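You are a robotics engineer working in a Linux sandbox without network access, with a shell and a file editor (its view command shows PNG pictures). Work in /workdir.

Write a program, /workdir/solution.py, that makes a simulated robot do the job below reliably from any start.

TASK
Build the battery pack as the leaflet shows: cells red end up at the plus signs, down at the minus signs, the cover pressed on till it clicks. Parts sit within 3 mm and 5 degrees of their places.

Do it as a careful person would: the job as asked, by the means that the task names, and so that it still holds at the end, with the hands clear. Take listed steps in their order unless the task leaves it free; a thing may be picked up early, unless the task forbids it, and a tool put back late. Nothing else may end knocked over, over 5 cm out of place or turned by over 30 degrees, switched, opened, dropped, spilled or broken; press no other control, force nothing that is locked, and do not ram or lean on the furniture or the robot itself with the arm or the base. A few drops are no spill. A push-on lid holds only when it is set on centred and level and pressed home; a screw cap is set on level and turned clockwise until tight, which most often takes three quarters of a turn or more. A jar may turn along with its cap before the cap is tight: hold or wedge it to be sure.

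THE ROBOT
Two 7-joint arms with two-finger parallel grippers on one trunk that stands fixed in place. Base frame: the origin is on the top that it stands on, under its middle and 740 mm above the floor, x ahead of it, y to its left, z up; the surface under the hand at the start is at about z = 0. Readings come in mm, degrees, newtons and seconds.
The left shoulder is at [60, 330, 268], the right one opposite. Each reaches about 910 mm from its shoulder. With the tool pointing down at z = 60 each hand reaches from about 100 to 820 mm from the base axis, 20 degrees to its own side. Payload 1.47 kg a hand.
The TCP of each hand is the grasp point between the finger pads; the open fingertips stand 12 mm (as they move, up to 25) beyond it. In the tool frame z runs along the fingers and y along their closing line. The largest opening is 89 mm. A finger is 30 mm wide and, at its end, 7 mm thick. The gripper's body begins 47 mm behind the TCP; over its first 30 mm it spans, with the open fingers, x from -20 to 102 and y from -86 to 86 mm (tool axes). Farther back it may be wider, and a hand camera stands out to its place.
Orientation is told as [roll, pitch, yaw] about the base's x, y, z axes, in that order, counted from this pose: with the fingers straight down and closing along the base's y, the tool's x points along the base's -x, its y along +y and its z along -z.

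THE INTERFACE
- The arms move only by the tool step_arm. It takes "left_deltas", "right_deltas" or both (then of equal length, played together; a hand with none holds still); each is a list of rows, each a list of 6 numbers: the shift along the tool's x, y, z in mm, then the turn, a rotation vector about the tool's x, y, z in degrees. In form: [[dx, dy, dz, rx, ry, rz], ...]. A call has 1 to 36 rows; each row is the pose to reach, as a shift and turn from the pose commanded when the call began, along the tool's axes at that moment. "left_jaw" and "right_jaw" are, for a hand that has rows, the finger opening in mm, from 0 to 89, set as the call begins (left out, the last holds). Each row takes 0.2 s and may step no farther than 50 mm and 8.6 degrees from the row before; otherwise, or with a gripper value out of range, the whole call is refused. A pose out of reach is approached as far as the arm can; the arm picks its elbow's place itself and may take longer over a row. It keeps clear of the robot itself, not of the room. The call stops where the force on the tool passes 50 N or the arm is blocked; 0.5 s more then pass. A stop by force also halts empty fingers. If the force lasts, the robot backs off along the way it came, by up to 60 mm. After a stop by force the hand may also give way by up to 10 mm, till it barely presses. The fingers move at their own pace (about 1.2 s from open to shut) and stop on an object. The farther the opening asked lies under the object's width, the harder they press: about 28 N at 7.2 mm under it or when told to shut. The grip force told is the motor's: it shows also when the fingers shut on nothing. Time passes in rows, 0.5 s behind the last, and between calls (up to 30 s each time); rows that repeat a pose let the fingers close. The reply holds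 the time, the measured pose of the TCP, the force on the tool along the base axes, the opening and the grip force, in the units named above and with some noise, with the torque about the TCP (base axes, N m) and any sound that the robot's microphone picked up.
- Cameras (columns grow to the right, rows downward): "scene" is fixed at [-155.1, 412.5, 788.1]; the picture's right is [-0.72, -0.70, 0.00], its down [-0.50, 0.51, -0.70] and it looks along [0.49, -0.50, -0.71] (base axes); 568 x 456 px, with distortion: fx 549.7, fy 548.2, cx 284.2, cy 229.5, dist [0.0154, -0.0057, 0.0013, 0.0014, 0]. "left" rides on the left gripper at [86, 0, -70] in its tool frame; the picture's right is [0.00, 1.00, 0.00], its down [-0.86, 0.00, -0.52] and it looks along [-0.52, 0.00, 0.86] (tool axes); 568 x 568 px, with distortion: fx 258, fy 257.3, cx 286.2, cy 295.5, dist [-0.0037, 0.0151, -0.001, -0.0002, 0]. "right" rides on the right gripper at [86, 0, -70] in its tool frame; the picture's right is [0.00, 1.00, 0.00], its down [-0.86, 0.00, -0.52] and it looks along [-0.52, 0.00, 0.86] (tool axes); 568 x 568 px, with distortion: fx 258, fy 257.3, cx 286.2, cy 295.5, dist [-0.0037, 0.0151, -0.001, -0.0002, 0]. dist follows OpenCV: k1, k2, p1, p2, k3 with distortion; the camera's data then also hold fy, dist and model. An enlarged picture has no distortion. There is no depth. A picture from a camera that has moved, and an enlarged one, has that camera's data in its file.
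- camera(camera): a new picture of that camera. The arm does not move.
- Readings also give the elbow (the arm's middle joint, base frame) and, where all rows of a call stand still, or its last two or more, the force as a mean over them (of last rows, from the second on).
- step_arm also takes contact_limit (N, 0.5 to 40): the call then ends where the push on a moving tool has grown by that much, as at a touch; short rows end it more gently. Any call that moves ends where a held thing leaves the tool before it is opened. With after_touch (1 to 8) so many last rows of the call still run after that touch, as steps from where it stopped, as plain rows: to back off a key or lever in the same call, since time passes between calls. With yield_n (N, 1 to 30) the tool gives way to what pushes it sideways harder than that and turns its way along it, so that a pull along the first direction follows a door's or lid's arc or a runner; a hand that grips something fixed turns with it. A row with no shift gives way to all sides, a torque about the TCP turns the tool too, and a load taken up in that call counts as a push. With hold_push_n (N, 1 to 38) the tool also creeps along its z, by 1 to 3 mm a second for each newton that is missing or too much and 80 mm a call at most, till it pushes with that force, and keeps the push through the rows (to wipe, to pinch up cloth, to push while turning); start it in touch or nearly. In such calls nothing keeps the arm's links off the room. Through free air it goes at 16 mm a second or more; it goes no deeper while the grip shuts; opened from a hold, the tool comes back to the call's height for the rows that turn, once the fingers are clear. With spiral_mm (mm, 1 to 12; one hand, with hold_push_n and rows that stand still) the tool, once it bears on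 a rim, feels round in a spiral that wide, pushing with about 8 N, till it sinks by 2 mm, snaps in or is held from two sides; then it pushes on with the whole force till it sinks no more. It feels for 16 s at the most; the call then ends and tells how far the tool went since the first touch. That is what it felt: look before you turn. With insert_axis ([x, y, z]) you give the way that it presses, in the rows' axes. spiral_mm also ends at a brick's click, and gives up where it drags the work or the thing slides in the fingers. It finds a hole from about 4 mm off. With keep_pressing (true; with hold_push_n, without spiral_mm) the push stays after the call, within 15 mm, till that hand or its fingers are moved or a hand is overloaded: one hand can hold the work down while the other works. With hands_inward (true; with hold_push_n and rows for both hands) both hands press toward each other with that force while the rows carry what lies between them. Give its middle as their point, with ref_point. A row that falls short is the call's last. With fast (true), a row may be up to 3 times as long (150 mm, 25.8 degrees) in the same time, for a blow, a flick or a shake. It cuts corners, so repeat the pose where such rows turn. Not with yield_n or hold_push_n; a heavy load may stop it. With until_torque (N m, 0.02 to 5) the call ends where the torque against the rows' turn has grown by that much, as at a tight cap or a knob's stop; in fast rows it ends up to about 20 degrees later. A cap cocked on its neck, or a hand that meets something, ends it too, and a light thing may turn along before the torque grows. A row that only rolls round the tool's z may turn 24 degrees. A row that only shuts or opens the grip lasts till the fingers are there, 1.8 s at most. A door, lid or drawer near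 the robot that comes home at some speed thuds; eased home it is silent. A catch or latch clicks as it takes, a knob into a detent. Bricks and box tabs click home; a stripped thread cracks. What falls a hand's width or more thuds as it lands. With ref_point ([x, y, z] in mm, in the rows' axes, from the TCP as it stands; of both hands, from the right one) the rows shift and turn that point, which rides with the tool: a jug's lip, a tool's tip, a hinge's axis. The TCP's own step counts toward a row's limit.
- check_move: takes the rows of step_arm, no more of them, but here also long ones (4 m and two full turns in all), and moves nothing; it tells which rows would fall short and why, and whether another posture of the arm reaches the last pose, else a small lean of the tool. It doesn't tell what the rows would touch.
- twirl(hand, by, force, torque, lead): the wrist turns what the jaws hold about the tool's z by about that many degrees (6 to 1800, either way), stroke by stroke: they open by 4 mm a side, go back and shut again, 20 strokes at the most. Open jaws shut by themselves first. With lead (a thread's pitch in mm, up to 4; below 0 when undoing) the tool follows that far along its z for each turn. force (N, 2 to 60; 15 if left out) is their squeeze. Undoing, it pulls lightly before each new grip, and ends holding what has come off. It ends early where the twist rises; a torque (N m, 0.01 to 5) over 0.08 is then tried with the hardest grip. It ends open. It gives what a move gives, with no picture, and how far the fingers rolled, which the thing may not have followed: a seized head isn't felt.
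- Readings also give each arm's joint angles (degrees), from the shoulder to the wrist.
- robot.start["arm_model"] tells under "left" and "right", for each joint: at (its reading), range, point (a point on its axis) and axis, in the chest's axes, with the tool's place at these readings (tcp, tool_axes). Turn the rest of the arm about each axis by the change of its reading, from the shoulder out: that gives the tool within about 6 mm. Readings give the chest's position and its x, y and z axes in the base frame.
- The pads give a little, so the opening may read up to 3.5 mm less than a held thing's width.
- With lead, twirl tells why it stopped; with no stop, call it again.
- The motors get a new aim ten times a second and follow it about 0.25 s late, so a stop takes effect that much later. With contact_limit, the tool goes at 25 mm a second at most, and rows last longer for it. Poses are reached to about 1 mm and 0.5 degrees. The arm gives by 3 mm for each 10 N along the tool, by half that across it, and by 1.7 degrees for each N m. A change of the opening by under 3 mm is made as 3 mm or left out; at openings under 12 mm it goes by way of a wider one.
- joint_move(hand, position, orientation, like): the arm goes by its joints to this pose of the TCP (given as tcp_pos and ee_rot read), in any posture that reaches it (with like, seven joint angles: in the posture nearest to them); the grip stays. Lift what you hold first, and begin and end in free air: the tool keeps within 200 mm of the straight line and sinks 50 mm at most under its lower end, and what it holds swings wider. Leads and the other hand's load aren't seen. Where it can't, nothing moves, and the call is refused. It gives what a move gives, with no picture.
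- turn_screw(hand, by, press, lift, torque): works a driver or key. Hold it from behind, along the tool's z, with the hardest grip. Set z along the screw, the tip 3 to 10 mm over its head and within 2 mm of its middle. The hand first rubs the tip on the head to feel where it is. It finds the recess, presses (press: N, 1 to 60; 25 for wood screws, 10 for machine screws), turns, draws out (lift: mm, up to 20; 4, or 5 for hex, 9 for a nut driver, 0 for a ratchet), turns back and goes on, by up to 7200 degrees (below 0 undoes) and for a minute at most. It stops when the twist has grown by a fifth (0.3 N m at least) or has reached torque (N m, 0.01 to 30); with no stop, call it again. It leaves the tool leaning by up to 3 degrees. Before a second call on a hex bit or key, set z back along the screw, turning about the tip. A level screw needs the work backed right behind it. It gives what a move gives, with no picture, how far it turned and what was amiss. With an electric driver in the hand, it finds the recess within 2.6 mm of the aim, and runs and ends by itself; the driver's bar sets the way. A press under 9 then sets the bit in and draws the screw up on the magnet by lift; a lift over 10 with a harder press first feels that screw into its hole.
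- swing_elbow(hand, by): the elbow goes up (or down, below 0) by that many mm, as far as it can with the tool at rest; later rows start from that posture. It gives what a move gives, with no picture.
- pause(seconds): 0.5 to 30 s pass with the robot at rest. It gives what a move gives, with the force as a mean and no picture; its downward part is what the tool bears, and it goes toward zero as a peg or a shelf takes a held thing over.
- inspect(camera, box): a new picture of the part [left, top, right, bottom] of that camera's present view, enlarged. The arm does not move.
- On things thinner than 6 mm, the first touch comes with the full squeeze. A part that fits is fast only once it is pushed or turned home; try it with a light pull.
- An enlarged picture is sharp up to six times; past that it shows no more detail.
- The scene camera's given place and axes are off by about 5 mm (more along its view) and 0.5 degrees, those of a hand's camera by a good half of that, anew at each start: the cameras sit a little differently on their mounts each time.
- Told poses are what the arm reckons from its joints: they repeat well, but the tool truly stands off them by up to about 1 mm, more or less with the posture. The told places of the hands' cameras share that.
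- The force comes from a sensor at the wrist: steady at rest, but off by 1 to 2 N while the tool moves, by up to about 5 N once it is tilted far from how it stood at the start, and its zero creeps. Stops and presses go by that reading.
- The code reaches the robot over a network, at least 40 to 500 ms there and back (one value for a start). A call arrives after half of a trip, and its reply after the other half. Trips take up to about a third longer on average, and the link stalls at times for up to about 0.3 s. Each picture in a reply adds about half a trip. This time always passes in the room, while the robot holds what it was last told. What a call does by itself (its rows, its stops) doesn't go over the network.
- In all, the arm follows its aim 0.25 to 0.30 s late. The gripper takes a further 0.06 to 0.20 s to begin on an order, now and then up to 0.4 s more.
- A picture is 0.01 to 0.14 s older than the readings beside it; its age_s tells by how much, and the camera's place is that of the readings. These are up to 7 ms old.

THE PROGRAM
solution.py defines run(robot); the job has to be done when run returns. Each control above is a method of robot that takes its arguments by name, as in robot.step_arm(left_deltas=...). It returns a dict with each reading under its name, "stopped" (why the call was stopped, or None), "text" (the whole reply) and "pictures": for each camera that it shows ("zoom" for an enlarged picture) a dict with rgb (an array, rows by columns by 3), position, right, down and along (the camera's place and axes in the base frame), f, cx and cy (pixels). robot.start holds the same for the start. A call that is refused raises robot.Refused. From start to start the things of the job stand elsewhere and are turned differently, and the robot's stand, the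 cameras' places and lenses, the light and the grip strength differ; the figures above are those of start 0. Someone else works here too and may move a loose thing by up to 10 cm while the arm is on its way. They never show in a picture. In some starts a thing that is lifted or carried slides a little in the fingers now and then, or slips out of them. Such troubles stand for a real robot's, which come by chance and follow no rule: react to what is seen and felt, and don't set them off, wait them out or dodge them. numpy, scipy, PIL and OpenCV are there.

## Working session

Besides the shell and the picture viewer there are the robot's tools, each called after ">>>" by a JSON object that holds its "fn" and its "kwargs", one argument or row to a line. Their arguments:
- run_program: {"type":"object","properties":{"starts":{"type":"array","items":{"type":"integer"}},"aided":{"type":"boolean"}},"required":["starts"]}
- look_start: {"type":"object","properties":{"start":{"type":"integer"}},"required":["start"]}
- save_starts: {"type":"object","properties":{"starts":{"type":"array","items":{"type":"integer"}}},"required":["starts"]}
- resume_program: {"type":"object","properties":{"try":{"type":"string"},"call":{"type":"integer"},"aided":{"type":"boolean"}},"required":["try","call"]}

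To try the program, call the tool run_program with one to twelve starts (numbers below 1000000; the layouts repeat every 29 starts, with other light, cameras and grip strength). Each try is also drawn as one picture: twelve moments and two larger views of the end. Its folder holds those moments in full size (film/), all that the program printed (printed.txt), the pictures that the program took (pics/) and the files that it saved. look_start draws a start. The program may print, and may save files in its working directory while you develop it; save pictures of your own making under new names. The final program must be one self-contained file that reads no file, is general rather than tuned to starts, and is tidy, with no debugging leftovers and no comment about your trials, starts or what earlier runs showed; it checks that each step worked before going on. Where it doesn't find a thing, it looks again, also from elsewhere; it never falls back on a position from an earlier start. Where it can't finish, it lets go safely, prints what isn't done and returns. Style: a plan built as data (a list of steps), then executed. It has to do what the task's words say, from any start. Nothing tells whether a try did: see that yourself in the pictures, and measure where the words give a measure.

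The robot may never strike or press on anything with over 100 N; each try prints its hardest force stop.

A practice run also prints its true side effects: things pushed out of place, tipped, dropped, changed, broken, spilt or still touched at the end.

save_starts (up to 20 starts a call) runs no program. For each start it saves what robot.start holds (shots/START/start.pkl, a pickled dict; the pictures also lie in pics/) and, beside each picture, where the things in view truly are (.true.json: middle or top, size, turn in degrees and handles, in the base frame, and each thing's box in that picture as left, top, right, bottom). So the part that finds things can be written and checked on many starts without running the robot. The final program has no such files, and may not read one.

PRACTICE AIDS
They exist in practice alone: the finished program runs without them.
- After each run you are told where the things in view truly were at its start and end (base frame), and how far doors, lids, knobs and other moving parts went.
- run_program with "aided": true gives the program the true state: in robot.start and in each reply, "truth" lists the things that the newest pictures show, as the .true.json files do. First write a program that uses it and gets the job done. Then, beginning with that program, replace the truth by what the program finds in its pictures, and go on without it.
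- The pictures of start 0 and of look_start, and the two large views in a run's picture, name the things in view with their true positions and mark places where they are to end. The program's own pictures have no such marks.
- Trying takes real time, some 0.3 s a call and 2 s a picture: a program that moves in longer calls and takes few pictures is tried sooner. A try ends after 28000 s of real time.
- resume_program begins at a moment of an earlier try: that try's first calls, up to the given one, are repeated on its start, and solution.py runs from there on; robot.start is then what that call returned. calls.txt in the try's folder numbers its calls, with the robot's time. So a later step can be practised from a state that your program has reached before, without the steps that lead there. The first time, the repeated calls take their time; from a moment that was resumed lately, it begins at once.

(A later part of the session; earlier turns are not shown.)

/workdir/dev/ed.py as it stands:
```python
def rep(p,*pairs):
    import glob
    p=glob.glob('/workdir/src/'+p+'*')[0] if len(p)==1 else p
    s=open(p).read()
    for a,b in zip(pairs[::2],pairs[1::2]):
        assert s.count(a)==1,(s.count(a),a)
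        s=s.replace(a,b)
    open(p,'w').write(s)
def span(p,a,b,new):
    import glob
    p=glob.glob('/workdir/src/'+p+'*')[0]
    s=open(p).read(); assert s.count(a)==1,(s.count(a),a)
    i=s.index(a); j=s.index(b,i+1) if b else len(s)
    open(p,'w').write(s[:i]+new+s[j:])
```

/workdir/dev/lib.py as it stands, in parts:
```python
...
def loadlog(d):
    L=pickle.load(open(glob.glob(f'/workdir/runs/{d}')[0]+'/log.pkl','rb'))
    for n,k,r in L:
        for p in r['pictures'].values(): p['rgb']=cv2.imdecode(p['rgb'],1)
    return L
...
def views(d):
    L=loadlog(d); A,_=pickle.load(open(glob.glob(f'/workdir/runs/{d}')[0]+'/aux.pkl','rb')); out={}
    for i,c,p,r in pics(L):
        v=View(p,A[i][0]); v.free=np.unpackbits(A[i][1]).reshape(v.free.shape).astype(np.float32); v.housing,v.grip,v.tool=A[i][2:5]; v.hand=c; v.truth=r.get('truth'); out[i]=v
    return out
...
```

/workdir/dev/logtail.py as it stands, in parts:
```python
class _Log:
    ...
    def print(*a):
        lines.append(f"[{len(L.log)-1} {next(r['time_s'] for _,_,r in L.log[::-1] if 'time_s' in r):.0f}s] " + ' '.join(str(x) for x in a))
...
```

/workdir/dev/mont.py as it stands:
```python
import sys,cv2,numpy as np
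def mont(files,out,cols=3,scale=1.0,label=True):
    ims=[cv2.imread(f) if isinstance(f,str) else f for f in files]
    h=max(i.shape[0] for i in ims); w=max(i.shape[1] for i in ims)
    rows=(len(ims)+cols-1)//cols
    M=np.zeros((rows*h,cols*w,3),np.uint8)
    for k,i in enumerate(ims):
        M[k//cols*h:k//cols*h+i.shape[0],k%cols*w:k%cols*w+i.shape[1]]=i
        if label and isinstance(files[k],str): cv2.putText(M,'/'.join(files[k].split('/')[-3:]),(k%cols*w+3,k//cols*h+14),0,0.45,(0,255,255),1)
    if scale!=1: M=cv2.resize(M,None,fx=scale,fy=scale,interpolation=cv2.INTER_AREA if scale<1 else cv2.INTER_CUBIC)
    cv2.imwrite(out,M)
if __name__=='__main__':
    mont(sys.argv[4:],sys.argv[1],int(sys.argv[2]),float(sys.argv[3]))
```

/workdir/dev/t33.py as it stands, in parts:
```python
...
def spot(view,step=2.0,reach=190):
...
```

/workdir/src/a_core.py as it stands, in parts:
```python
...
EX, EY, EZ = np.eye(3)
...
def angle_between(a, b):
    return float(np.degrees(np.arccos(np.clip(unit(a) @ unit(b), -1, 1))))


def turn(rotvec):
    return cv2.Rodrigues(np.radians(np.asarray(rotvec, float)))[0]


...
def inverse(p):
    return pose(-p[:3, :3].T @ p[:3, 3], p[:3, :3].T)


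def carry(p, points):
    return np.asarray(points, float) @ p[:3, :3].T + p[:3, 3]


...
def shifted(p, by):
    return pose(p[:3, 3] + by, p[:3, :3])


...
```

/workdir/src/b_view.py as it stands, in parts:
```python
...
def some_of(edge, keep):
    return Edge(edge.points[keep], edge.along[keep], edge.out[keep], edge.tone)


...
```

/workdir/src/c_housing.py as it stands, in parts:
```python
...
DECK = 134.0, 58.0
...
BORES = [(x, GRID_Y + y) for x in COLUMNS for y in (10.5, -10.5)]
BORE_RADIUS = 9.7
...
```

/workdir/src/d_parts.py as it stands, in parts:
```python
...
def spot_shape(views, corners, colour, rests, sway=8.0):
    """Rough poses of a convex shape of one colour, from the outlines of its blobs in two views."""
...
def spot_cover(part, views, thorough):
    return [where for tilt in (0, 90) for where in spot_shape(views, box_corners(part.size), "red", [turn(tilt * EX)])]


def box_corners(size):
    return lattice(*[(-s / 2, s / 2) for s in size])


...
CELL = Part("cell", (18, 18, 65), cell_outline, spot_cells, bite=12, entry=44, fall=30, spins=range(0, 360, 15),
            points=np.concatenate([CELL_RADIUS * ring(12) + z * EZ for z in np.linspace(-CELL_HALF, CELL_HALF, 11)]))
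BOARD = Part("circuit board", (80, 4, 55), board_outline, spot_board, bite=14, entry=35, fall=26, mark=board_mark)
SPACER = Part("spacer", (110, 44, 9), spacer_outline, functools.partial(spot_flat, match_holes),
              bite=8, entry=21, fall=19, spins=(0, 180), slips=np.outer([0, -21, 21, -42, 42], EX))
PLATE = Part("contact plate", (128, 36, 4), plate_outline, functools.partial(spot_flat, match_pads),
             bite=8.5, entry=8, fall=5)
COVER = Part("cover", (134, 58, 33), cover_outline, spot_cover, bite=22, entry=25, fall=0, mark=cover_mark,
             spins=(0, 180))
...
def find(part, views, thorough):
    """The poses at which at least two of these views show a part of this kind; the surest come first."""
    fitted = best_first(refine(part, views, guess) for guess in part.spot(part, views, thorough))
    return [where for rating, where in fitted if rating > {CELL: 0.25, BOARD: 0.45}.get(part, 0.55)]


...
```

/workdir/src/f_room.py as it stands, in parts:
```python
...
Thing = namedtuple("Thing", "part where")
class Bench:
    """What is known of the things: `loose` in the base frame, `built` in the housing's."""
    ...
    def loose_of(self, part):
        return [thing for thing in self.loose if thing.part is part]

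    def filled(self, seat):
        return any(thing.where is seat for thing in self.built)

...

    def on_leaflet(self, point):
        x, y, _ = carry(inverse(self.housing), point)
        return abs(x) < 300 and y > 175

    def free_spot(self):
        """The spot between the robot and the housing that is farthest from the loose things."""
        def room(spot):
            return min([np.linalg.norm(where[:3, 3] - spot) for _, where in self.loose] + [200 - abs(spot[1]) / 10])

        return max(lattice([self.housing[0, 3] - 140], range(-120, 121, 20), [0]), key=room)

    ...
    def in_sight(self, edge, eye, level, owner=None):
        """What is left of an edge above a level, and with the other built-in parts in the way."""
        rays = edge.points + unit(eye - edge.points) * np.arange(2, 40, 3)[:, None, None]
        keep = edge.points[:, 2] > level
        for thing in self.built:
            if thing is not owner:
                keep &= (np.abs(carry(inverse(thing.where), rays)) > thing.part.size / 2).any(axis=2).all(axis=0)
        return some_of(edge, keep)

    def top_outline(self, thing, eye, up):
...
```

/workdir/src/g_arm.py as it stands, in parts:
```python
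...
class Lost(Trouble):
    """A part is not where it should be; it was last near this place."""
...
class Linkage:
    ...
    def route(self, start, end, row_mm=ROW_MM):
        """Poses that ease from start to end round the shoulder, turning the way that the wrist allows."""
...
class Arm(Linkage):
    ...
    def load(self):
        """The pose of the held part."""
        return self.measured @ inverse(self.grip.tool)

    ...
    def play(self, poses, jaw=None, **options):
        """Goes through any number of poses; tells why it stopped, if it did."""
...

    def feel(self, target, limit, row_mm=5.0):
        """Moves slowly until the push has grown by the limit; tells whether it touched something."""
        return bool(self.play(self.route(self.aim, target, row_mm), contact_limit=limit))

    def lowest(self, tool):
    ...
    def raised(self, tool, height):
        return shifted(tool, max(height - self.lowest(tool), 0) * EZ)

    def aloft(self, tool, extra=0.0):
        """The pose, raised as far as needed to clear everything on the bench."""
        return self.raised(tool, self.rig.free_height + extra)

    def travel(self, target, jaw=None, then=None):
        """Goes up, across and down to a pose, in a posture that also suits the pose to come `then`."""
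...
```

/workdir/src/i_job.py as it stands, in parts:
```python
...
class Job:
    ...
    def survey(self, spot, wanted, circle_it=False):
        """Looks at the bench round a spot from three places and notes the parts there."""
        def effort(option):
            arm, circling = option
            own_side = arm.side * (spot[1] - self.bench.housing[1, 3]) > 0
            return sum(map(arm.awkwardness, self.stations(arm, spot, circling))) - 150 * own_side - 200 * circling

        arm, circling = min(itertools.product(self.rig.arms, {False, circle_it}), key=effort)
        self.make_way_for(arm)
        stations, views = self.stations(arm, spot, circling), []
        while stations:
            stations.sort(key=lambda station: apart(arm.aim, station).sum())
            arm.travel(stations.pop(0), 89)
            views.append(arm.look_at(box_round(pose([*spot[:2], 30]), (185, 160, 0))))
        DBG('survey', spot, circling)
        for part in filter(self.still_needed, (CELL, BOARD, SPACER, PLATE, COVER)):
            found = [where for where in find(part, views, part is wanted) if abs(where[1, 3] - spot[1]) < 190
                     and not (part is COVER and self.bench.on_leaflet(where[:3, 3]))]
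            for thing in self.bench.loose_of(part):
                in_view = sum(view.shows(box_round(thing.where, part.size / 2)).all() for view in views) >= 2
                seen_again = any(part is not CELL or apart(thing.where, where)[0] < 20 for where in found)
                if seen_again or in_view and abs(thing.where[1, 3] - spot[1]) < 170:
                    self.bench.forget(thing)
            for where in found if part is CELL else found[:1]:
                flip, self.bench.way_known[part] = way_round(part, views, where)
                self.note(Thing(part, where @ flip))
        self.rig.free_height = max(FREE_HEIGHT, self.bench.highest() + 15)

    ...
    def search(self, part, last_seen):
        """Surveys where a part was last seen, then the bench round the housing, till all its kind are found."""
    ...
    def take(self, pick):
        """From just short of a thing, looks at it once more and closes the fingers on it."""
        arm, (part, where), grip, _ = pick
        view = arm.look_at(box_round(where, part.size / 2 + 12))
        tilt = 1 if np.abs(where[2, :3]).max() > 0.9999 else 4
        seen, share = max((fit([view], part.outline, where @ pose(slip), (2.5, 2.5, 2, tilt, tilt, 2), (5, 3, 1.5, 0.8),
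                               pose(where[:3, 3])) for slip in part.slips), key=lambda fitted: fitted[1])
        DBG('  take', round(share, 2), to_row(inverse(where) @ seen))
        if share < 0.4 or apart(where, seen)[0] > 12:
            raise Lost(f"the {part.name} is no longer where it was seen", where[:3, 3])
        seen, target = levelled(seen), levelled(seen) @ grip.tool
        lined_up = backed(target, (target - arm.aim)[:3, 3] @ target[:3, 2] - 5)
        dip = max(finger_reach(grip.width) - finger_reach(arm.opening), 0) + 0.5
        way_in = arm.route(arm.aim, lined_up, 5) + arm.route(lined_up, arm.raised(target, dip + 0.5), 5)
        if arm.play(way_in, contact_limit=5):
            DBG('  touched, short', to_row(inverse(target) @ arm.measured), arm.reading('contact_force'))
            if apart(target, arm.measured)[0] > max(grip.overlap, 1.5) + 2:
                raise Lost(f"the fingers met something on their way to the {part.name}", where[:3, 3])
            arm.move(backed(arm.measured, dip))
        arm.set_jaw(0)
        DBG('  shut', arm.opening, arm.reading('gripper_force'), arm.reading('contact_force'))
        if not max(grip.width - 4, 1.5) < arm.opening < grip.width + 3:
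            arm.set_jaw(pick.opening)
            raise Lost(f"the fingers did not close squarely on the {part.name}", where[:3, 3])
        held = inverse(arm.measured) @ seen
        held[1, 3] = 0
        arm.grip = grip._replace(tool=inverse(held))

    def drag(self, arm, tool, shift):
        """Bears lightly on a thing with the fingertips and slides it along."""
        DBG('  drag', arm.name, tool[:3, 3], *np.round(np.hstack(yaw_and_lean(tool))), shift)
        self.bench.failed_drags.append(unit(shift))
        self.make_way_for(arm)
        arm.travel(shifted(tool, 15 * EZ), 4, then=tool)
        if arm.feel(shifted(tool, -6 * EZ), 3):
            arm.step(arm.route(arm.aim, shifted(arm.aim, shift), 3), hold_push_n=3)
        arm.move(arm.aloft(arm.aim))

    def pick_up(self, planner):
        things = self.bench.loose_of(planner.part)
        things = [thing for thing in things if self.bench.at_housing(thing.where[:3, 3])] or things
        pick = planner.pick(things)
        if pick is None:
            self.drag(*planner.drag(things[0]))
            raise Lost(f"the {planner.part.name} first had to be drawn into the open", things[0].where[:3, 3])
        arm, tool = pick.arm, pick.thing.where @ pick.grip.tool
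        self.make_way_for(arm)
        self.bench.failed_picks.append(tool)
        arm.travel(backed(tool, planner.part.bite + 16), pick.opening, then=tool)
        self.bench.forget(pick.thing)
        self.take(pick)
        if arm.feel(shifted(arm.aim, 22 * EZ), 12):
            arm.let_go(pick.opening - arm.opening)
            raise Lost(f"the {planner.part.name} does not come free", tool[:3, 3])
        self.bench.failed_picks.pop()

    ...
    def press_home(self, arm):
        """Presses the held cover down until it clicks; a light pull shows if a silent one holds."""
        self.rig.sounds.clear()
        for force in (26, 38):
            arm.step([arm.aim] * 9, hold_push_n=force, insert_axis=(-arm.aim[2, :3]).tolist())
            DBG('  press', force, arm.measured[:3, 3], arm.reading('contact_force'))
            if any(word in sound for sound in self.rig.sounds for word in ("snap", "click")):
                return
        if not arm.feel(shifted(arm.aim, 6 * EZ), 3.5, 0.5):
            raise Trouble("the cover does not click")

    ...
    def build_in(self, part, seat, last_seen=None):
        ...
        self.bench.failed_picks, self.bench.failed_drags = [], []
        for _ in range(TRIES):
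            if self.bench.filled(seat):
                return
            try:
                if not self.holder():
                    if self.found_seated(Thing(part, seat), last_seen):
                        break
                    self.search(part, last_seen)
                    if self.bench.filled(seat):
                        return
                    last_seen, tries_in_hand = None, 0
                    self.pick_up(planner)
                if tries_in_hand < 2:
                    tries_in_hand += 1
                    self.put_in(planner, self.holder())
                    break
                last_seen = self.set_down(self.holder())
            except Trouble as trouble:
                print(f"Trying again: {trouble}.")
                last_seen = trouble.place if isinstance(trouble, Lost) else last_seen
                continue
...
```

View /workdir/view/a.png

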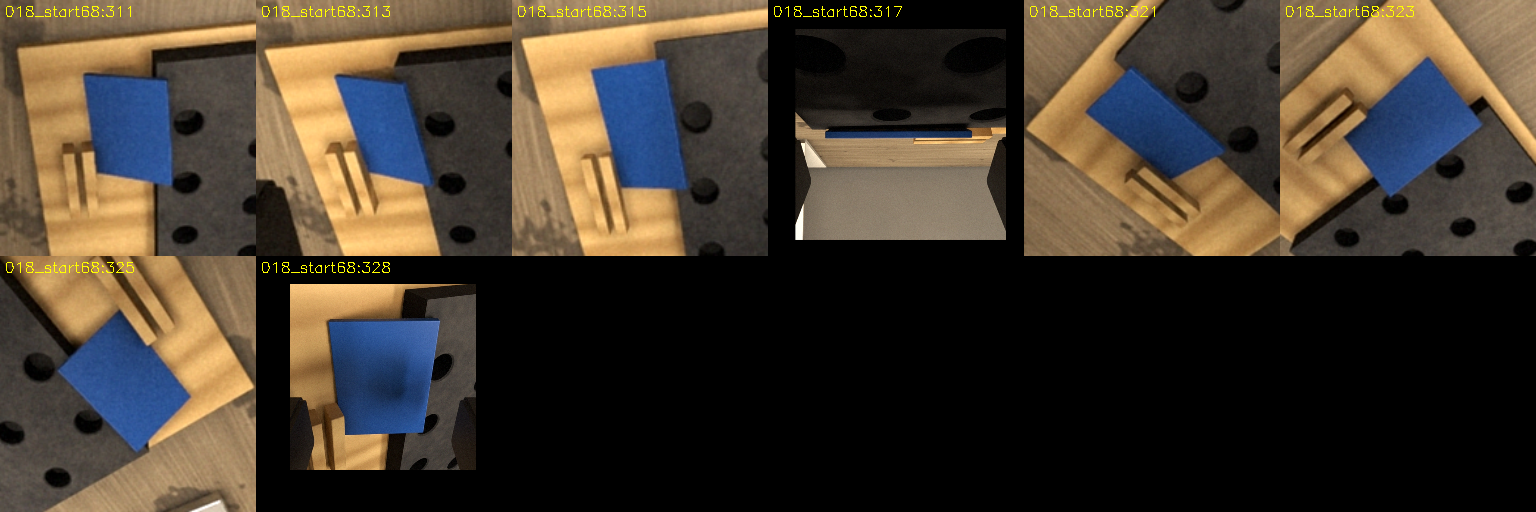

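```bash
cd /workdir/dev && export OMP_NUM_THREADS=1 && awk -F'[][ ]' '$2>=97 && $2<=692' ../runs/018_start67/log.txt | grep "  pick\|touched\|drag \|DROP\|no longer\|short\|Done" | cut -c1-135 | head -48; grep -c survey ../runs/018_start67/log.txt
```

```text
[97 166s] DROP cell [229.2 246.  185.4]
[133 238s]   drag left [340.66 -45.78  91.47] 76.0 0.0 0.0 0.0 [ -7.49 -29.05   0.  ]
[200 393s]   pick 300 left [370.84 236.78  44.12] tool [370.86 236.79  89.92] 90.0 0.0 0.0 -0.0 open 34.0
[237 480s] Done: cell, red end up, in bore 10.
[266 541s]   pick 356 right [338.54 -89.85  51.21] tool [324.6  -88.    94.62] -30.0 7.0 -18.0 0.0 open 34.0
[271 567s] Trying again: the cell is no longer where it was seen.
[333 698s]   pick 0 left [270.54 236.05  44.58] tool [270.55 236.04  90.38] 90.0 0.0 -0.0 -0.0 open 34.0
[354 735s] Done: cell, red end down, in bore 3.
[382 789s]   drag left [342.82 -23.02  99.34] 21.0 0.0 0.0 0.0 [-28.08 -10.57   0.  ]
[398 840s]   pick 316 right [336.16 -92.67  79.76] tool [342.32 -97.06 124.54] -15.0 3.0 2.0 0.0 open 34.0
[401 867s] Trying again: the cell is no longer where it was seen.
[440 951s]   drag left [340.91 -45.75  91.66] 75.0 0.0 0.0 0.0 [ 7.95 28.93  0.  ]
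[457 1000s]   pick 0 left [320.25 311.42  45.4 ] tool [320.25 311.42  91.2 ] 90.0 0.0 -0.0 -0.0 open 34.0
[463 1024s] DROP cell [365.  170.  184.5]
[474 1043s]   pick 0 left [319.88 211.14  45.32] tool [319.89 211.15  91.12] 90.0 0.0 0.0 -0.0 open 34.0
[487 1073s] Done: cell, red end down, in bore 4.
[487 1073s]   pick 157 left [371.39  79.48  18.2 ] tool [371.32  84.76  40.38] 92.0 0.0 3.0 -0.0 open 34.0
[512 1118s] Done: cell, red end down, in bore 7.
[512 1118s]   pick 159 right [ -24.97 -136.03    2.41] tool [ -26.09 -135.32   24.68] -32.0 -0.0 -3.0 -0.0 open 34.0
[513 1121s] Trying again: the right arm fell short of its aim.
[513 1121s]   pick 202 right [ -24.97 -136.03    2.41] tool [ -25.61 -135.62   15.16] 238.0 3.0 -0.0 -0.0 open 81.0
[517 1130s] Trying again: the cell is no longer where it was seen.
[552 1200s]   pick 377 right [337.02 -88.94  61.28] tool [318.53 -83.98  99.95] -15.0 0.0 -30.0 -0.0 open 34.0
[555 1237s] Trying again: the cell is no longer where it was seen.
[596 1324s]   drag left [343.08 -22.69  98.5 ] 65.0 0.0 0.0 0.0 [12.69 27.19  0.  ]
[644 1449s]   drag left [343.13 -22.77  98.43] 66.0 0.0 0.0 0.0 [-12.22 -27.4    0.  ]
[688 1565s]   drag left [343.1  -22.73  98.97] 155.0 0.0 0.0 0.0 [-27.28  12.49   0.  ]
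[692 1599s] Done: cell, red end down, in bore 8.
[692 1599s]   pick 0 left [443.66 237.47  36.71] tool [443.66 237.45  74.73] 90.0 -0.0 -0.0 -0.0 open 20.0
62
```

```bash
cd /workdir/dev && export OMP_NUM_THREADS=1 && python3 - <<'E'
from ed import *
span('f','    def on_leaflet(','    def free_spot(','''    def within_built(self, points, but=None):
        """Which of these points, in the housing's frame, lie in a built-in part."""
        inside = np.zeros(points.shape[:-1], bool)
        for thing in self.built:
            if thing is not but:
                inside |= (np.abs(carry(inverse(thing.where), points)) < thing.part.size / 2).all(axis=-1)
        return inside

    def rules_out(self, part, where):
        """Whether a sighting must be of the leaflet's pictures, the housing's bores or the cells in them."""
        local = inverse(self.housing) @ where
        core = carry(local, 0.7 * part.points)
        sunk = (2 * np.abs(core[:, :2]) < DECK).all(axis=1) & (core[:, 2] < 0)
        if part is CELL:
            in_bore = cKDTree(BORES).query(core[:, :2])[0] < BORE_RADIUS
            return np.mean(sunk & ~in_bore | self.within_built(core)) > 0.15
        if part is SPACER:
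            return sunk.mean() > 0.3
        return part is COVER and abs(local[0, 3]) < 300 and local[1, 3] > 175

''')
rep('f','''        keep = edge.points[:, 2] > level
        for thing in self.built:
            if thing is not owner:
                keep &= (np.abs(carry(inverse(thing.where), rays)) > thing.part.size / 2).any(axis=2).all(axis=0)
        return some_of(edge, keep)
''','''        return some_of(edge, (edge.points[:, 2] > level) & ~self.within_built(rays, owner).any(axis=0))
''')
rep('g','''    def feel(self, target, limit, row_mm=5.0):
        """Moves slowly until the push has grown by the limit; tells whether it touched something."""
        return bool(self.play(self.route(self.aim, target, row_mm), contact_limit=limit))
''','''    def feel(self, target, limit, via=None, last_rows_mm=1.5):
        """Moves slowly, and slower at the end, until the push has grown by the limit; tells whether it touched."""
        start = self.aim if via is None else via
        back = (start - target)[:3, 3]
        near = shifted(target, back * 9 / max(np.linalg.norm(back), 9))
        poses = self.route(self.aim, start, 5) + self.route(start, near, 5) + self.route(near, target, last_rows_mm)
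        return bool(self.play(poses, contact_limit=limit))
''')
rep('i','''                     and not (part is COVER and self.bench.on_leaflet(where[:3, 3]))]''','''                     and not self.bench.rules_out(part, where)]''',
'''        way_in = arm.route(arm.aim, lined_up, 5) + arm.route(lined_up, arm.raised(target, dip + 0.5), 5)
        if arm.play(way_in, contact_limit=5):''','''        if arm.feel(arm.raised(target, dip + 0.5), 5, via=lined_up):''',
'''        arm.travel(shifted(tool, 15 * EZ), 4, then=tool)''','''        arm.travel(arm.aloft(shifted(tool, 15 * EZ)), 4, then=tool)''',
'arm.feel(shifted(arm.aim, 22 * EZ), 12)','arm.feel(shifted(arm.aim, 22 * EZ), 12, last_rows_mm=5)',
'6 * EZ), 3.5, 0.5)','6 * EZ), 3.5, last_rows_mm=0.5)',
'''    def pick_up(self, planner):
        things = self.bench.loose_of(planner.part)
''','''    def pick_up(self, planner, just_seen):
        """Picks up the handiest part of a kind; one that lies at the housing comes first."""
        things = self.bench.loose_of(planner.part)
''',
'''            self.drag(*planner.drag(things[0]))
            raise Lost(f"the {planner.part.name} first had to be drawn into the open", things[0].where[:3, 3])
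''','''            if just_seen:
                self.drag(*planner.drag(things[0]))
            raise Lost(f"the fingers had no room round the {planner.part.name}", things[0].where[:3, 3])
''',
'''                    self.search(part, last_seen)
                    if self.bench.filled(seat):
                        return
                    last_seen, tries_in_hand = None, 0
                    self.pick_up(planner)
''','''                    must_look = last_seen is not None or not self.bench.loose_of(part)
                    if must_look:
                        self.search(part, last_seen)
                    if self.bench.filled(seat):
                        return
                    last_seen, tries_in_hand = None, 0
                    self.pick_up(planner, just_seen=must_look)
''')
rep('d','''    return [where for tilt in (0, 90) for where in spot_shape(views, box_corners(part.size), "red", [turn(tilt * EX)])]''',
'''    return [where for tilt in (0 * EX, 90 * EX, 90 * EY)
            for where in spot_shape(views, box_corners(part.size), "red", [turn(tilt)])]''')
E
cat > t48.py <<'E'
# every logged survey near the housing: what survives rules_out, against truth
from lib import *
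import lib,sys,os
lib.DBG=lambda *a:None
P={p.name:p for p in (CELL,BOARD,SPACER,PLATE,COVER)}
for d in sorted(sum([glob.glob('/workdir/runs/'+a) for a in sys.argv[2:]],[])):
    n=d.split('/')[-1]; W=views(n); K=sorted(W); _,S=pickle.load(open(d+'/aux.pkl','rb')); done=set(); o=[]
    for l in open(d+'/log.txt'):
        if 'survey' not in l: continue
        k=int(l[1:].split()[0]); spot=np.array(l.split('[')[2].split(']')[0].split(),float); sk=max(j for j in S if j<=k); st=S[sk]
        key=(sk,round(spot[1]/60),round(spot[0]/100))
        if abs(spot[1]-st['housing'][1,3])>230 or key in done or len(done)>=int(sys.argv[1]): continue
        done.add(key)
        b=Bench(st['housing'],[np.zeros(3)]); b.built=[Thing(P[a],w) for a,w in st['built']]
        V=[W[j] for j in K[K.index(k)-2:K.index(k)+1]]; T=[t for v in V for t in v.truth if 'centre' in t]
        for part in P.values():
            if sum(t.part is part for t in b.built)>=(10 if part is CELL else 1): continue
            G=[w for w in find(part,V,False) if abs(w[1,3]-spot[1])<190]; G=G if part is CELL else G[:1]
            C=np.array([t['centre'] for t in T if t['name'].endswith(part.name)]+[[0,0,999]])
            for w in G:
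                e=np.linalg.norm(C-w[:3,3],axis=1).min(); out=b.rules_out(part,w)
                seated=any(np.linalg.norm((b.housing@t.where)[:3,3]-w[:3,3])<9 for t in b.built)
                if (e>7 or seated)!=out: o.append(f"{k} {part.name[-6:]} {w[:3,3].round()} t{angle_between(w[:3,2],EZ):.0f} e{e:.0f} {'OUT' if out else 'kept'}")
    print(n,len(done),'; '.join(o),flush=True)
E
timeout 570 python3 t48.py 12 018_start67 018_start66 018_start62 018_start60 018_start68
```

```text
018_start60 4 
018_start62 6 198  board [441. 333.  44.] t0 e8 kept
018_start66 8 
018_start67 12 
018_start68 7 
```

```bash
cd /workdir && ls && wc -l src/*.py && cat dev/build.sh && cat src/a_core.py src/b_view.py
```

```text
dev
pics
runs
shots
solution.py
src
src_bak1
src_bak2
start0
view
  148 src/a_core.py
  247 src/b_view.py
   53 src/c_housing.py
  393 src/d_parts.py
  141 src/f_room.py
  376 src/g_arm.py
  171 src/h_grips.py
  498 src/i_job.py
 2027 total
#!/bin/bash
# build.sh [extra.py]  -> dev build with logging
cd /workdir; cat src/*.py $1 dev/logtail.py > solution.py; python3 -c "import ast;ast.parse(open('solution.py').read())"
"""Builds the 18 V battery pack as its leaflet shows.

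Lengths are in mm, angles in degrees, forces in newtons; a pose is a 4 x 4 matrix.
"""
import dataclasses
import functools
import itertools
from collections import namedtuple

import cv2
import numpy as np
from scipy import ndimage
from scipy.optimize import least_squares
from scipy.spatial import cKDTree
from scipy.spatial.transform import Rotation


class Trouble(Exception):
    """A step did not work out; it may be tried again."""


# ---------------------------------------------------------------- poses

EX, EY, EZ = np.eye(3)
POINT_DOWN = np.diag([-1.0, 1.0, -1.0])


def unit(v):
    v = np.asarray(v, float)
    return v / np.maximum(np.linalg.norm(v, axis=-1, keepdims=True), 1e-9)


def wrap(angle, period=360.0):
    return (angle + period / 2) % period - period / 2


def heading(v):
    return float(np.degrees(np.arctan2(v[1], v[0])))


def angle_between(a, b):
    return float(np.degrees(np.arccos(np.clip(unit(a) @ unit(b), -1, 1))))


def turn(rotvec):
    return cv2.Rodrigues(np.radians(np.asarray(rotvec, float)))[0]


def rotvec_of(matrix):
    return Rotation.from_matrix(matrix[:3, :3]).as_rotvec(degrees=True)


def pose(position=(0, 0, 0), rotation=np.eye(3)):
    out = np.eye(4)
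    out[:3, :3], out[:3, 3] = rotation, position
    return out


def inverse(p):
    return pose(-p[:3, :3].T @ p[:3, 3], p[:3, :3].T)


def carry(p, points):
    return np.asarray(points, float) @ p[:3, :3].T + p[:3, 3]


def from_row(row):
    return pose(row[:3], turn(row[3:]))


def to_row(p):
    return np.r_[p[:3, 3], rotvec_of(p)]


def shifted(p, by):
    return pose(p[:3, 3] + by, p[:3, :3])


def turned_about(p, pivot, rotvec):
    return pose(pivot, turn(rotvec)) @ shifted(p, -pivot)


def spun(p, angles):
    """The pose turned about its own z by each of the angles."""
    return [p @ pose(rotation=turn(angle * EZ)) for angle in angles]


def at_height(p, z):
    return shifted(p, (z - p[2, 3]) * EZ)


def frame(z, x_hint):
    """The rotation with this z axis whose x axis is nearest to the hint."""
    z = unit(z)
    x = unit(x_hint - (x_hint @ z) * z)
    return np.stack([x, np.cross(z, x), z], axis=1)


def tool_pose(position, yaw, lean=(0, 0, 0)):
    return pose(position, turn(yaw * EZ) @ turn(lean) @ POINT_DOWN)


def yaw_and_lean(p):
    rotation = p[:3, :3] @ POINT_DOWN
    quat = Rotation.from_matrix(rotation).as_quat()
    yaw = 2 * np.degrees(np.arctan2(quat[2], quat[3]))
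    return yaw, rotvec_of(turn(-yaw * EZ) @ rotation)


def mean_pose(poses):
    rows = [to_row(inverse(poses[0]) @ p) for p in poses]
    return poses[0] @ from_row(np.mean(rows, axis=0))


def ring(count):
    angles = np.linspace(0, 2 * np.pi, count, endpoint=False)
    return np.stack([np.cos(angles), np.sin(angles), np.zeros(count)], axis=1)


def lattice(xs, ys, zs):
    return np.stack(np.meshgrid(xs, ys, zs, indexing="ij"), axis=-1).reshape(-1, 3).astype(float)


def backed(tool, distance):
    return shifted(tool, -distance * tool[:3, 2])


def apart(a, b):
    """The distance and the angle between two poses."""
    row = to_row(inverse(a) @ b)
    return np.linalg.norm([row[:3], row[3:]], axis=1)


def best_first(rated):
    return sorted(rated, key=lambda entry: -entry[0])


def on_bench(points):
    return ((points > (20, -700, -15)) & (points < (620, 700, 130))).all(axis=-1)


def levelled(p, within=4.0):
    """The pose with its steepest axis made exactly vertical, if it nearly is."""
    axis = max((sign * p[:3, k] for k in range(3) for sign in (1, -1)), key=lambda a: a[2])
    tilt = angle_between(axis, EZ)
    return p if tilt > within else pose(p[:3, 3], turn(tilt * unit(np.cross(axis, EZ))) @ p[:3, :3])


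# ---------------------------------------------------------------- pictures

# How strongly a pixel shows a tone; an outline is where its tone falls off.
TONES = {
    "light": lambda r, g, b: (r + g + b) / 3,
    "dark": lambda r, g, b: -(r + g + b) / 3,
    "green": lambda r, g, b: np.maximum(g - 0.65 * r - 0.35 * b, -15),
    "red": lambda r, g, b: np.maximum(r - 1.4 * g, 0),
    "blue": lambda r, g, b: b - r,
    "yellow": lambda r, g, b: np.maximum(np.minimum(r, 1.5 * g) - 1.8 * b, 0),
    "white": lambda r, g, b: np.minimum(b, r),
}

# Whether a pixel has a colour.
COLOURS = {
    "green": lambda r, g, b: (0.88 * g > 0.65 * r + 0.35 * b + 3) & (g > b),
    "red": lambda r, g, b: (r > 1.3 * g + 10) & (r - g > 4 * (g - b)),
    "blue": lambda r, g, b: (b > 1.15 * r + 6) & (b > 1.1 * g + 4),
}

# Points of an outline, the ways along and out of it, and the tone on its inner side.
Edge = namedtuple("Edge", "points along out tone")


class View:
    """One picture without distortion, with the corrected pose of its camera."""

    def __init__(self, picture, correction=np.eye(4)):
        self.focal = picture["f"]
        self.matrix = np.array([[self.focal, 0, picture["cx"]], [0, picture.get("fy", self.focal), picture["cy"]], EZ])
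        self.rgb = np.asarray(picture["rgb"], np.float32)
        if np.any(picture.get("dist", 0)):
            self.rgb = cv2.undistort(self.rgb, self.matrix, np.asarray(picture["dist"], float))
        self.size = np.array(self.rgb.shape[1::-1])
        axes = np.stack([picture["right"], picture["down"], picture["along"]], axis=1)
        self.told = pose(picture["position"], Rotation.from_matrix(axes).as_matrix())
        self.camera = self.told @ correction
        self.eye = self.camera[:3, 3]
        self.free = np.pad(np.ones(self.size[::-1] - 4, np.float32), 2)
        self._layers = {}

    def project(self, points, camera=None):
        local = carry(inverse(self.camera if camera is None else camera), points)
        slopes = np.clip(local[..., :2] / np.maximum(local[..., 2:], 1.0), -3, 3)
        return slopes * self.matrix.diagonal()[:2] + self.matrix[:2, 2]

    def on_level(self, pixels, z):
        """Where the rays through these pixels meet the height z."""
        pixels = np.reshape(pixels, (-1, 2))
        rays = np.c_[pixels, np.ones(len(pixels))] @ (self.camera[:3, :3] @ np.linalg.inv(self.matrix)).T
        return self.eye + rays * ((z - self.eye[2]) / np.minimum(rays[:, 2:], -0.05))

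    def across(self, edge):
        """The way out across an edge as it appears, and the mm per pixel there."""
        pixels = self.project(edge.points)
        normals = unit(self.project(edge.points + 0.1 * edge.along) - pixels)[:, ::-1] * [1, -1]
        outward = (normals * (self.project(edge.points + 0.1 * edge.out) - pixels)).sum(axis=1, keepdims=True)
        return np.where(outward < 0, -normals, normals), carry(inverse(self.camera), edge.points)[:, 2] / self.focal

    def shows(self, points):
        return self.read(self.free, points) > 0.5

    def fill(self, layer, corners, value):
        """Paints the shape of a convex body into a layer."""
        cv2.fillConvexPoly(layer, cv2.convexHull(self.project(corners).astype(np.int32)), value)

    def tone(self, name):
        if ("tone", name) not in self._layers:
            self._layers["tone", name] = TONES[name](*cv2.split(self.rgb))
        return self._layers["tone", name]

    def mask(self, name):
        if ("mask", name) not in self._layers:
            smooth = cv2.GaussianBlur(self.rgb, (0, 0), 0.7)
            self._layers["mask", name] = COLOURS[name](*cv2.split(smooth)).astype(np.float32)
        return self._layers["mask", name]

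    def read(self, layer, points, outside=0.0):
        """The layer's values where these points appear."""
        return sample(layer, self.project(points), outside)

    def on_plane(self, layer, plane, reach, step):
        """The layer redrawn round a pose on its plane; rows run along its x and columns along its y."""
        spread = np.array([[0, step, -reach], [step, 0, -reach], EZ])
        warp = self.matrix @ (inverse(self.camera) @ plane)[:3, [0, 1, 3]] @ spread
        return cv2.warpPerspective(layer, warp, (int(2 * reach / step),) * 2,
                                   flags=cv2.INTER_LINEAR | cv2.WARP_INVERSE_MAP)


def sample(layer, pixels, outside=0.0):
    return ndimage.map_coordinates(layer, [pixels[..., 1], pixels[..., 0]], order=1, cval=outside)


def line_edge(start, end, out, tone, least=10):
    start, end = np.asarray(start, float), np.asarray(end, float)
    length, along = np.linalg.norm(end - start), unit(end - start)
    count = int(np.clip(length / 2, least, 12))
    margin = min(2 * length / (count + 3), 6) * along
    return Edge(np.linspace(start + margin, end - margin, count), np.tile(along, (count, 1)),
                np.tile(unit(out), (count, 1)), tone)


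def circle_edge(centre, radius, tone, count=28):
    out = ring(count)
    return Edge(np.asarray(centre) + radius * out, np.cross(EZ, out), out, tone)


def rectangle_edges(centre, length, width, tone, least=10):
    centre, x, y = np.asarray(centre, float), length / 2 * EX, width / 2 * EY
    return [line_edge(centre + out - side, centre + out + side, out, tone, least)
            for out, side in ((x, y), (-x, y), (y, x), (-y, x))]


def some_of(edge, keep):
    return Edge(edge.points[keep], edge.along[keep], edge.out[keep], edge.tone)


def carry_edge(p, edge):
    return Edge(carry(p, edge.points), edge.along @ p[:3, :3].T, edge.out @ p[:3, :3].T, edge.tone)


def inside_out(edge):
    return edge._replace(out=-edge.out)


# Outline points of a model, the pixels where they were found, the normals there and mm per pixel.
Matches = namedtuple("Matches", "points pixels normals scale tried")


def match_edges(view, outline, where, reach):
    """Seeks each outline point across the outline, up to `reach` mm either way."""
    edges = outline(carry(inverse(where), view.eye), where[2, :3])
    parts, tried = [], 0
    for tone in sorted({edge.tone for edge in edges}):
        joined = Edge(*(np.concatenate([edge[k] for edge in edges if edge.tone == tone]) for k in range(3)), tone)
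        joined = some_of(joined, view.shows(carry(where, joined.points)))
        points = joined.points
        if not len(points):
            continue
        tried += len(points)
        pixels, (normals, scale) = view.project(carry(where, points)), view.across(carry_edge(where, joined))
        tangents = normals[:, ::-1] * [1, -1]
        span = int(np.clip(reach / np.median(scale), 2, 90))
        steps = np.arange(-span - 3, span + 4)
        grid = (pixels[:, None, None] + steps[None, :, None, None] * normals[:, None, None]
                + np.array([-1.5, 0, 1.5])[None, None, :, None] * tangents[:, None, None])
        profile = sample(view.tone(tone), grid, np.nan).mean(axis=2)
        fall = np.nan_to_num(-ndimage.gaussian_filter1d(profile, 1.0, axis=1, order=1, mode="nearest"))
        before, here, after = fall[:, 2:-4], fall[:, 3:-3], fall[:, 4:-2]
        merit = np.where((here >= before) & (here > after) & (here > 1.0), np.sqrt(np.abs(here)), 0)
        best = np.argmax(merit * np.exp(-0.7 * (steps[3:-3] / span) ** 2), axis=1)
        pick = np.arange(len(points)), best
        bend = np.minimum(before[pick] - 2 * here[pick] + after[pick], -1e-6)
        offset = best - span + (before[pick] - after[pick]) / (2 * bend)
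        found = merit[pick] > 0
        parts.append([a[found] for a in (points, pixels + offset[:, None] * normals, normals, scale)])
    if not parts:
        return Matches(np.zeros((0, 3)), np.zeros((0, 2)), np.zeros((0, 2)), np.zeros(0), 0)
    return Matches(*(np.concatenate(column) for column in zip(*parts)), tried)


def misses(view, matches, where, camera=None):
    """By how many mm the model's outline points miss the pixels found for them."""
    pixels = view.project(carry(where, matches.points), camera)
    return ((pixels - matches.pixels) * matches.normals).sum(axis=1) * matches.scale


def fit(views, outline, guess, doubt, reaches=(5, 2.5, 1.2, 0.8), axes=None):
    """Fits a model to the views; gives its pose and the share of its outline that was found.

    `outline` maps an eye and the way up, in the model's frame, to the edges seen from there;
    `doubt` is how far off the guess may be along and about `axes`, by default its own.
    """
    def moved(r):
        return axes @ from_row(r) @ inverse(axes) @ guess

    axes = guess if axes is None else axes
    doubt = np.asarray(doubt, float)
    row, share = np.zeros(6), 0.0
    for reach in reaches:
        where = moved(row)
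        matched = [match_edges(v, outline, where, reach) for v in views]
        scale = np.concatenate([m.scale for m in matched])
        if len(scale) < 8:
            return guess, 0.0

        def errors(r):
            return np.concatenate([misses(v, m, moved(r)) for v, m in zip(views, matched)])

        for spread in (reach / 2, reach / 4, reach / 6, reach / 6):
            spread = np.maximum(spread, 0.5 * scale)
            error = errors(row)
            slope = np.stack([(errors(row + 0.01 * step) - error) / 0.01 for step in np.eye(6)], axis=1)
            weight = 1 / (1 + (error / spread) ** 2) ** 2 / (2 * spread) ** 2
            row = row - np.linalg.solve(slope.T @ (slope * weight[:, None]) + np.diag(doubt ** -2.0),
                                        slope.T @ (weight * error) + row / doubt ** 2)
        share = (np.abs(errors(row)) < np.maximum(0.4, scale)).sum() / sum(m.tried for m in matched)
    return moved(row), float(share)


def sweep(view, outline, poses, shifts, blur, costs=0):
    """Tries a model at each pose with each shift; gives the place where its edges show best, less the costs."""
    def contrasts(where):
        for edge in outline(carry(inverse(where), view.eye), where[2, :3]):
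            edge = carry_edge(where, some_of(edge, slice(None, None, 2)))
            pixels, (normals, scale) = view.project(shifts[:, None] + edge.points), view.across(edge)
            inner, outer = (sample(layer(edge.tone), pixels + side * normals / scale[:, None], np.nan)
                            for side in (-blur, blur))
            yield np.nan_to_num(np.tanh((inner - outer) / 10))

    layer = functools.cache(lambda tone: np.where(view.free > 0, view.tone(tone), np.nan))
    merit = np.array([np.hstack(list(contrasts(where))).mean(axis=1) for where in poses])
    row, column = np.unravel_index(np.argmax(merit - costs * (merit.max() - np.median(merit))), merit.shape)
    return shifted(poses[row], shifts[column])


def match_pattern(view, layer, pattern, planes, reach, step):
    """On each plane, how like the layer a flat pattern looks at best, and at which pose; the best come first.

    `pattern` is a picture of one pixel a mm whose rows run along the thing's x.
    """
    small = cv2.resize(pattern, None, fx=1 / step, fy=1 / step, interpolation=cv2.INTER_AREA)
    small = (small - small.mean()) / (small.size * small.std())
    grain = (0.02 * np.ptp(layer)) ** 2 + 1e-6
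    layer = cv2.GaussianBlur(layer, (0, 0), 0.4 * step * view.focal / max(view.eye[2] - 50, 50))
    found = []
    for plane in planes:
        flat = view.on_plane(layer, plane, reach, step)
        product = cv2.matchTemplate(flat, small, cv2.TM_CCORR)
        mean, square = (cv2.boxFilter(a, -1, small.shape[::-1], anchor=(0, 0))[:len(product), :product.shape[1]]
                        for a in (flat, flat * flat))
        _, likeness, _, peak = cv2.minMaxLoc(product / np.sqrt(np.abs(square - mean * mean) + grain))
        where = plane @ pose([*(step * (peak[::-1] + (np.array(small.shape) - 1) / 2) - reach), 0])
        found.append((likeness * on_bench(where[:3, 3]), where))
    return best_first(found)


def paint(length, width, ground, patches):
    """A pattern of patches (x, y, length, width, value); a patch without a width is a disc."""
    x, y = np.meshgrid(np.arange(length) - (length - 1) / 2, np.arange(width) - (width - 1) / 2, indexing="ij")
    pattern = np.full((length, width), ground, np.float32)
    for px, py, a, b, value in patches:
        inside = np.hypot(x - px, y - py) < a / 2 if b is None else (abs(x - px) < a / 2) & (abs(y - py) < b / 2)
        pattern[inside] = value
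    return pattern
```

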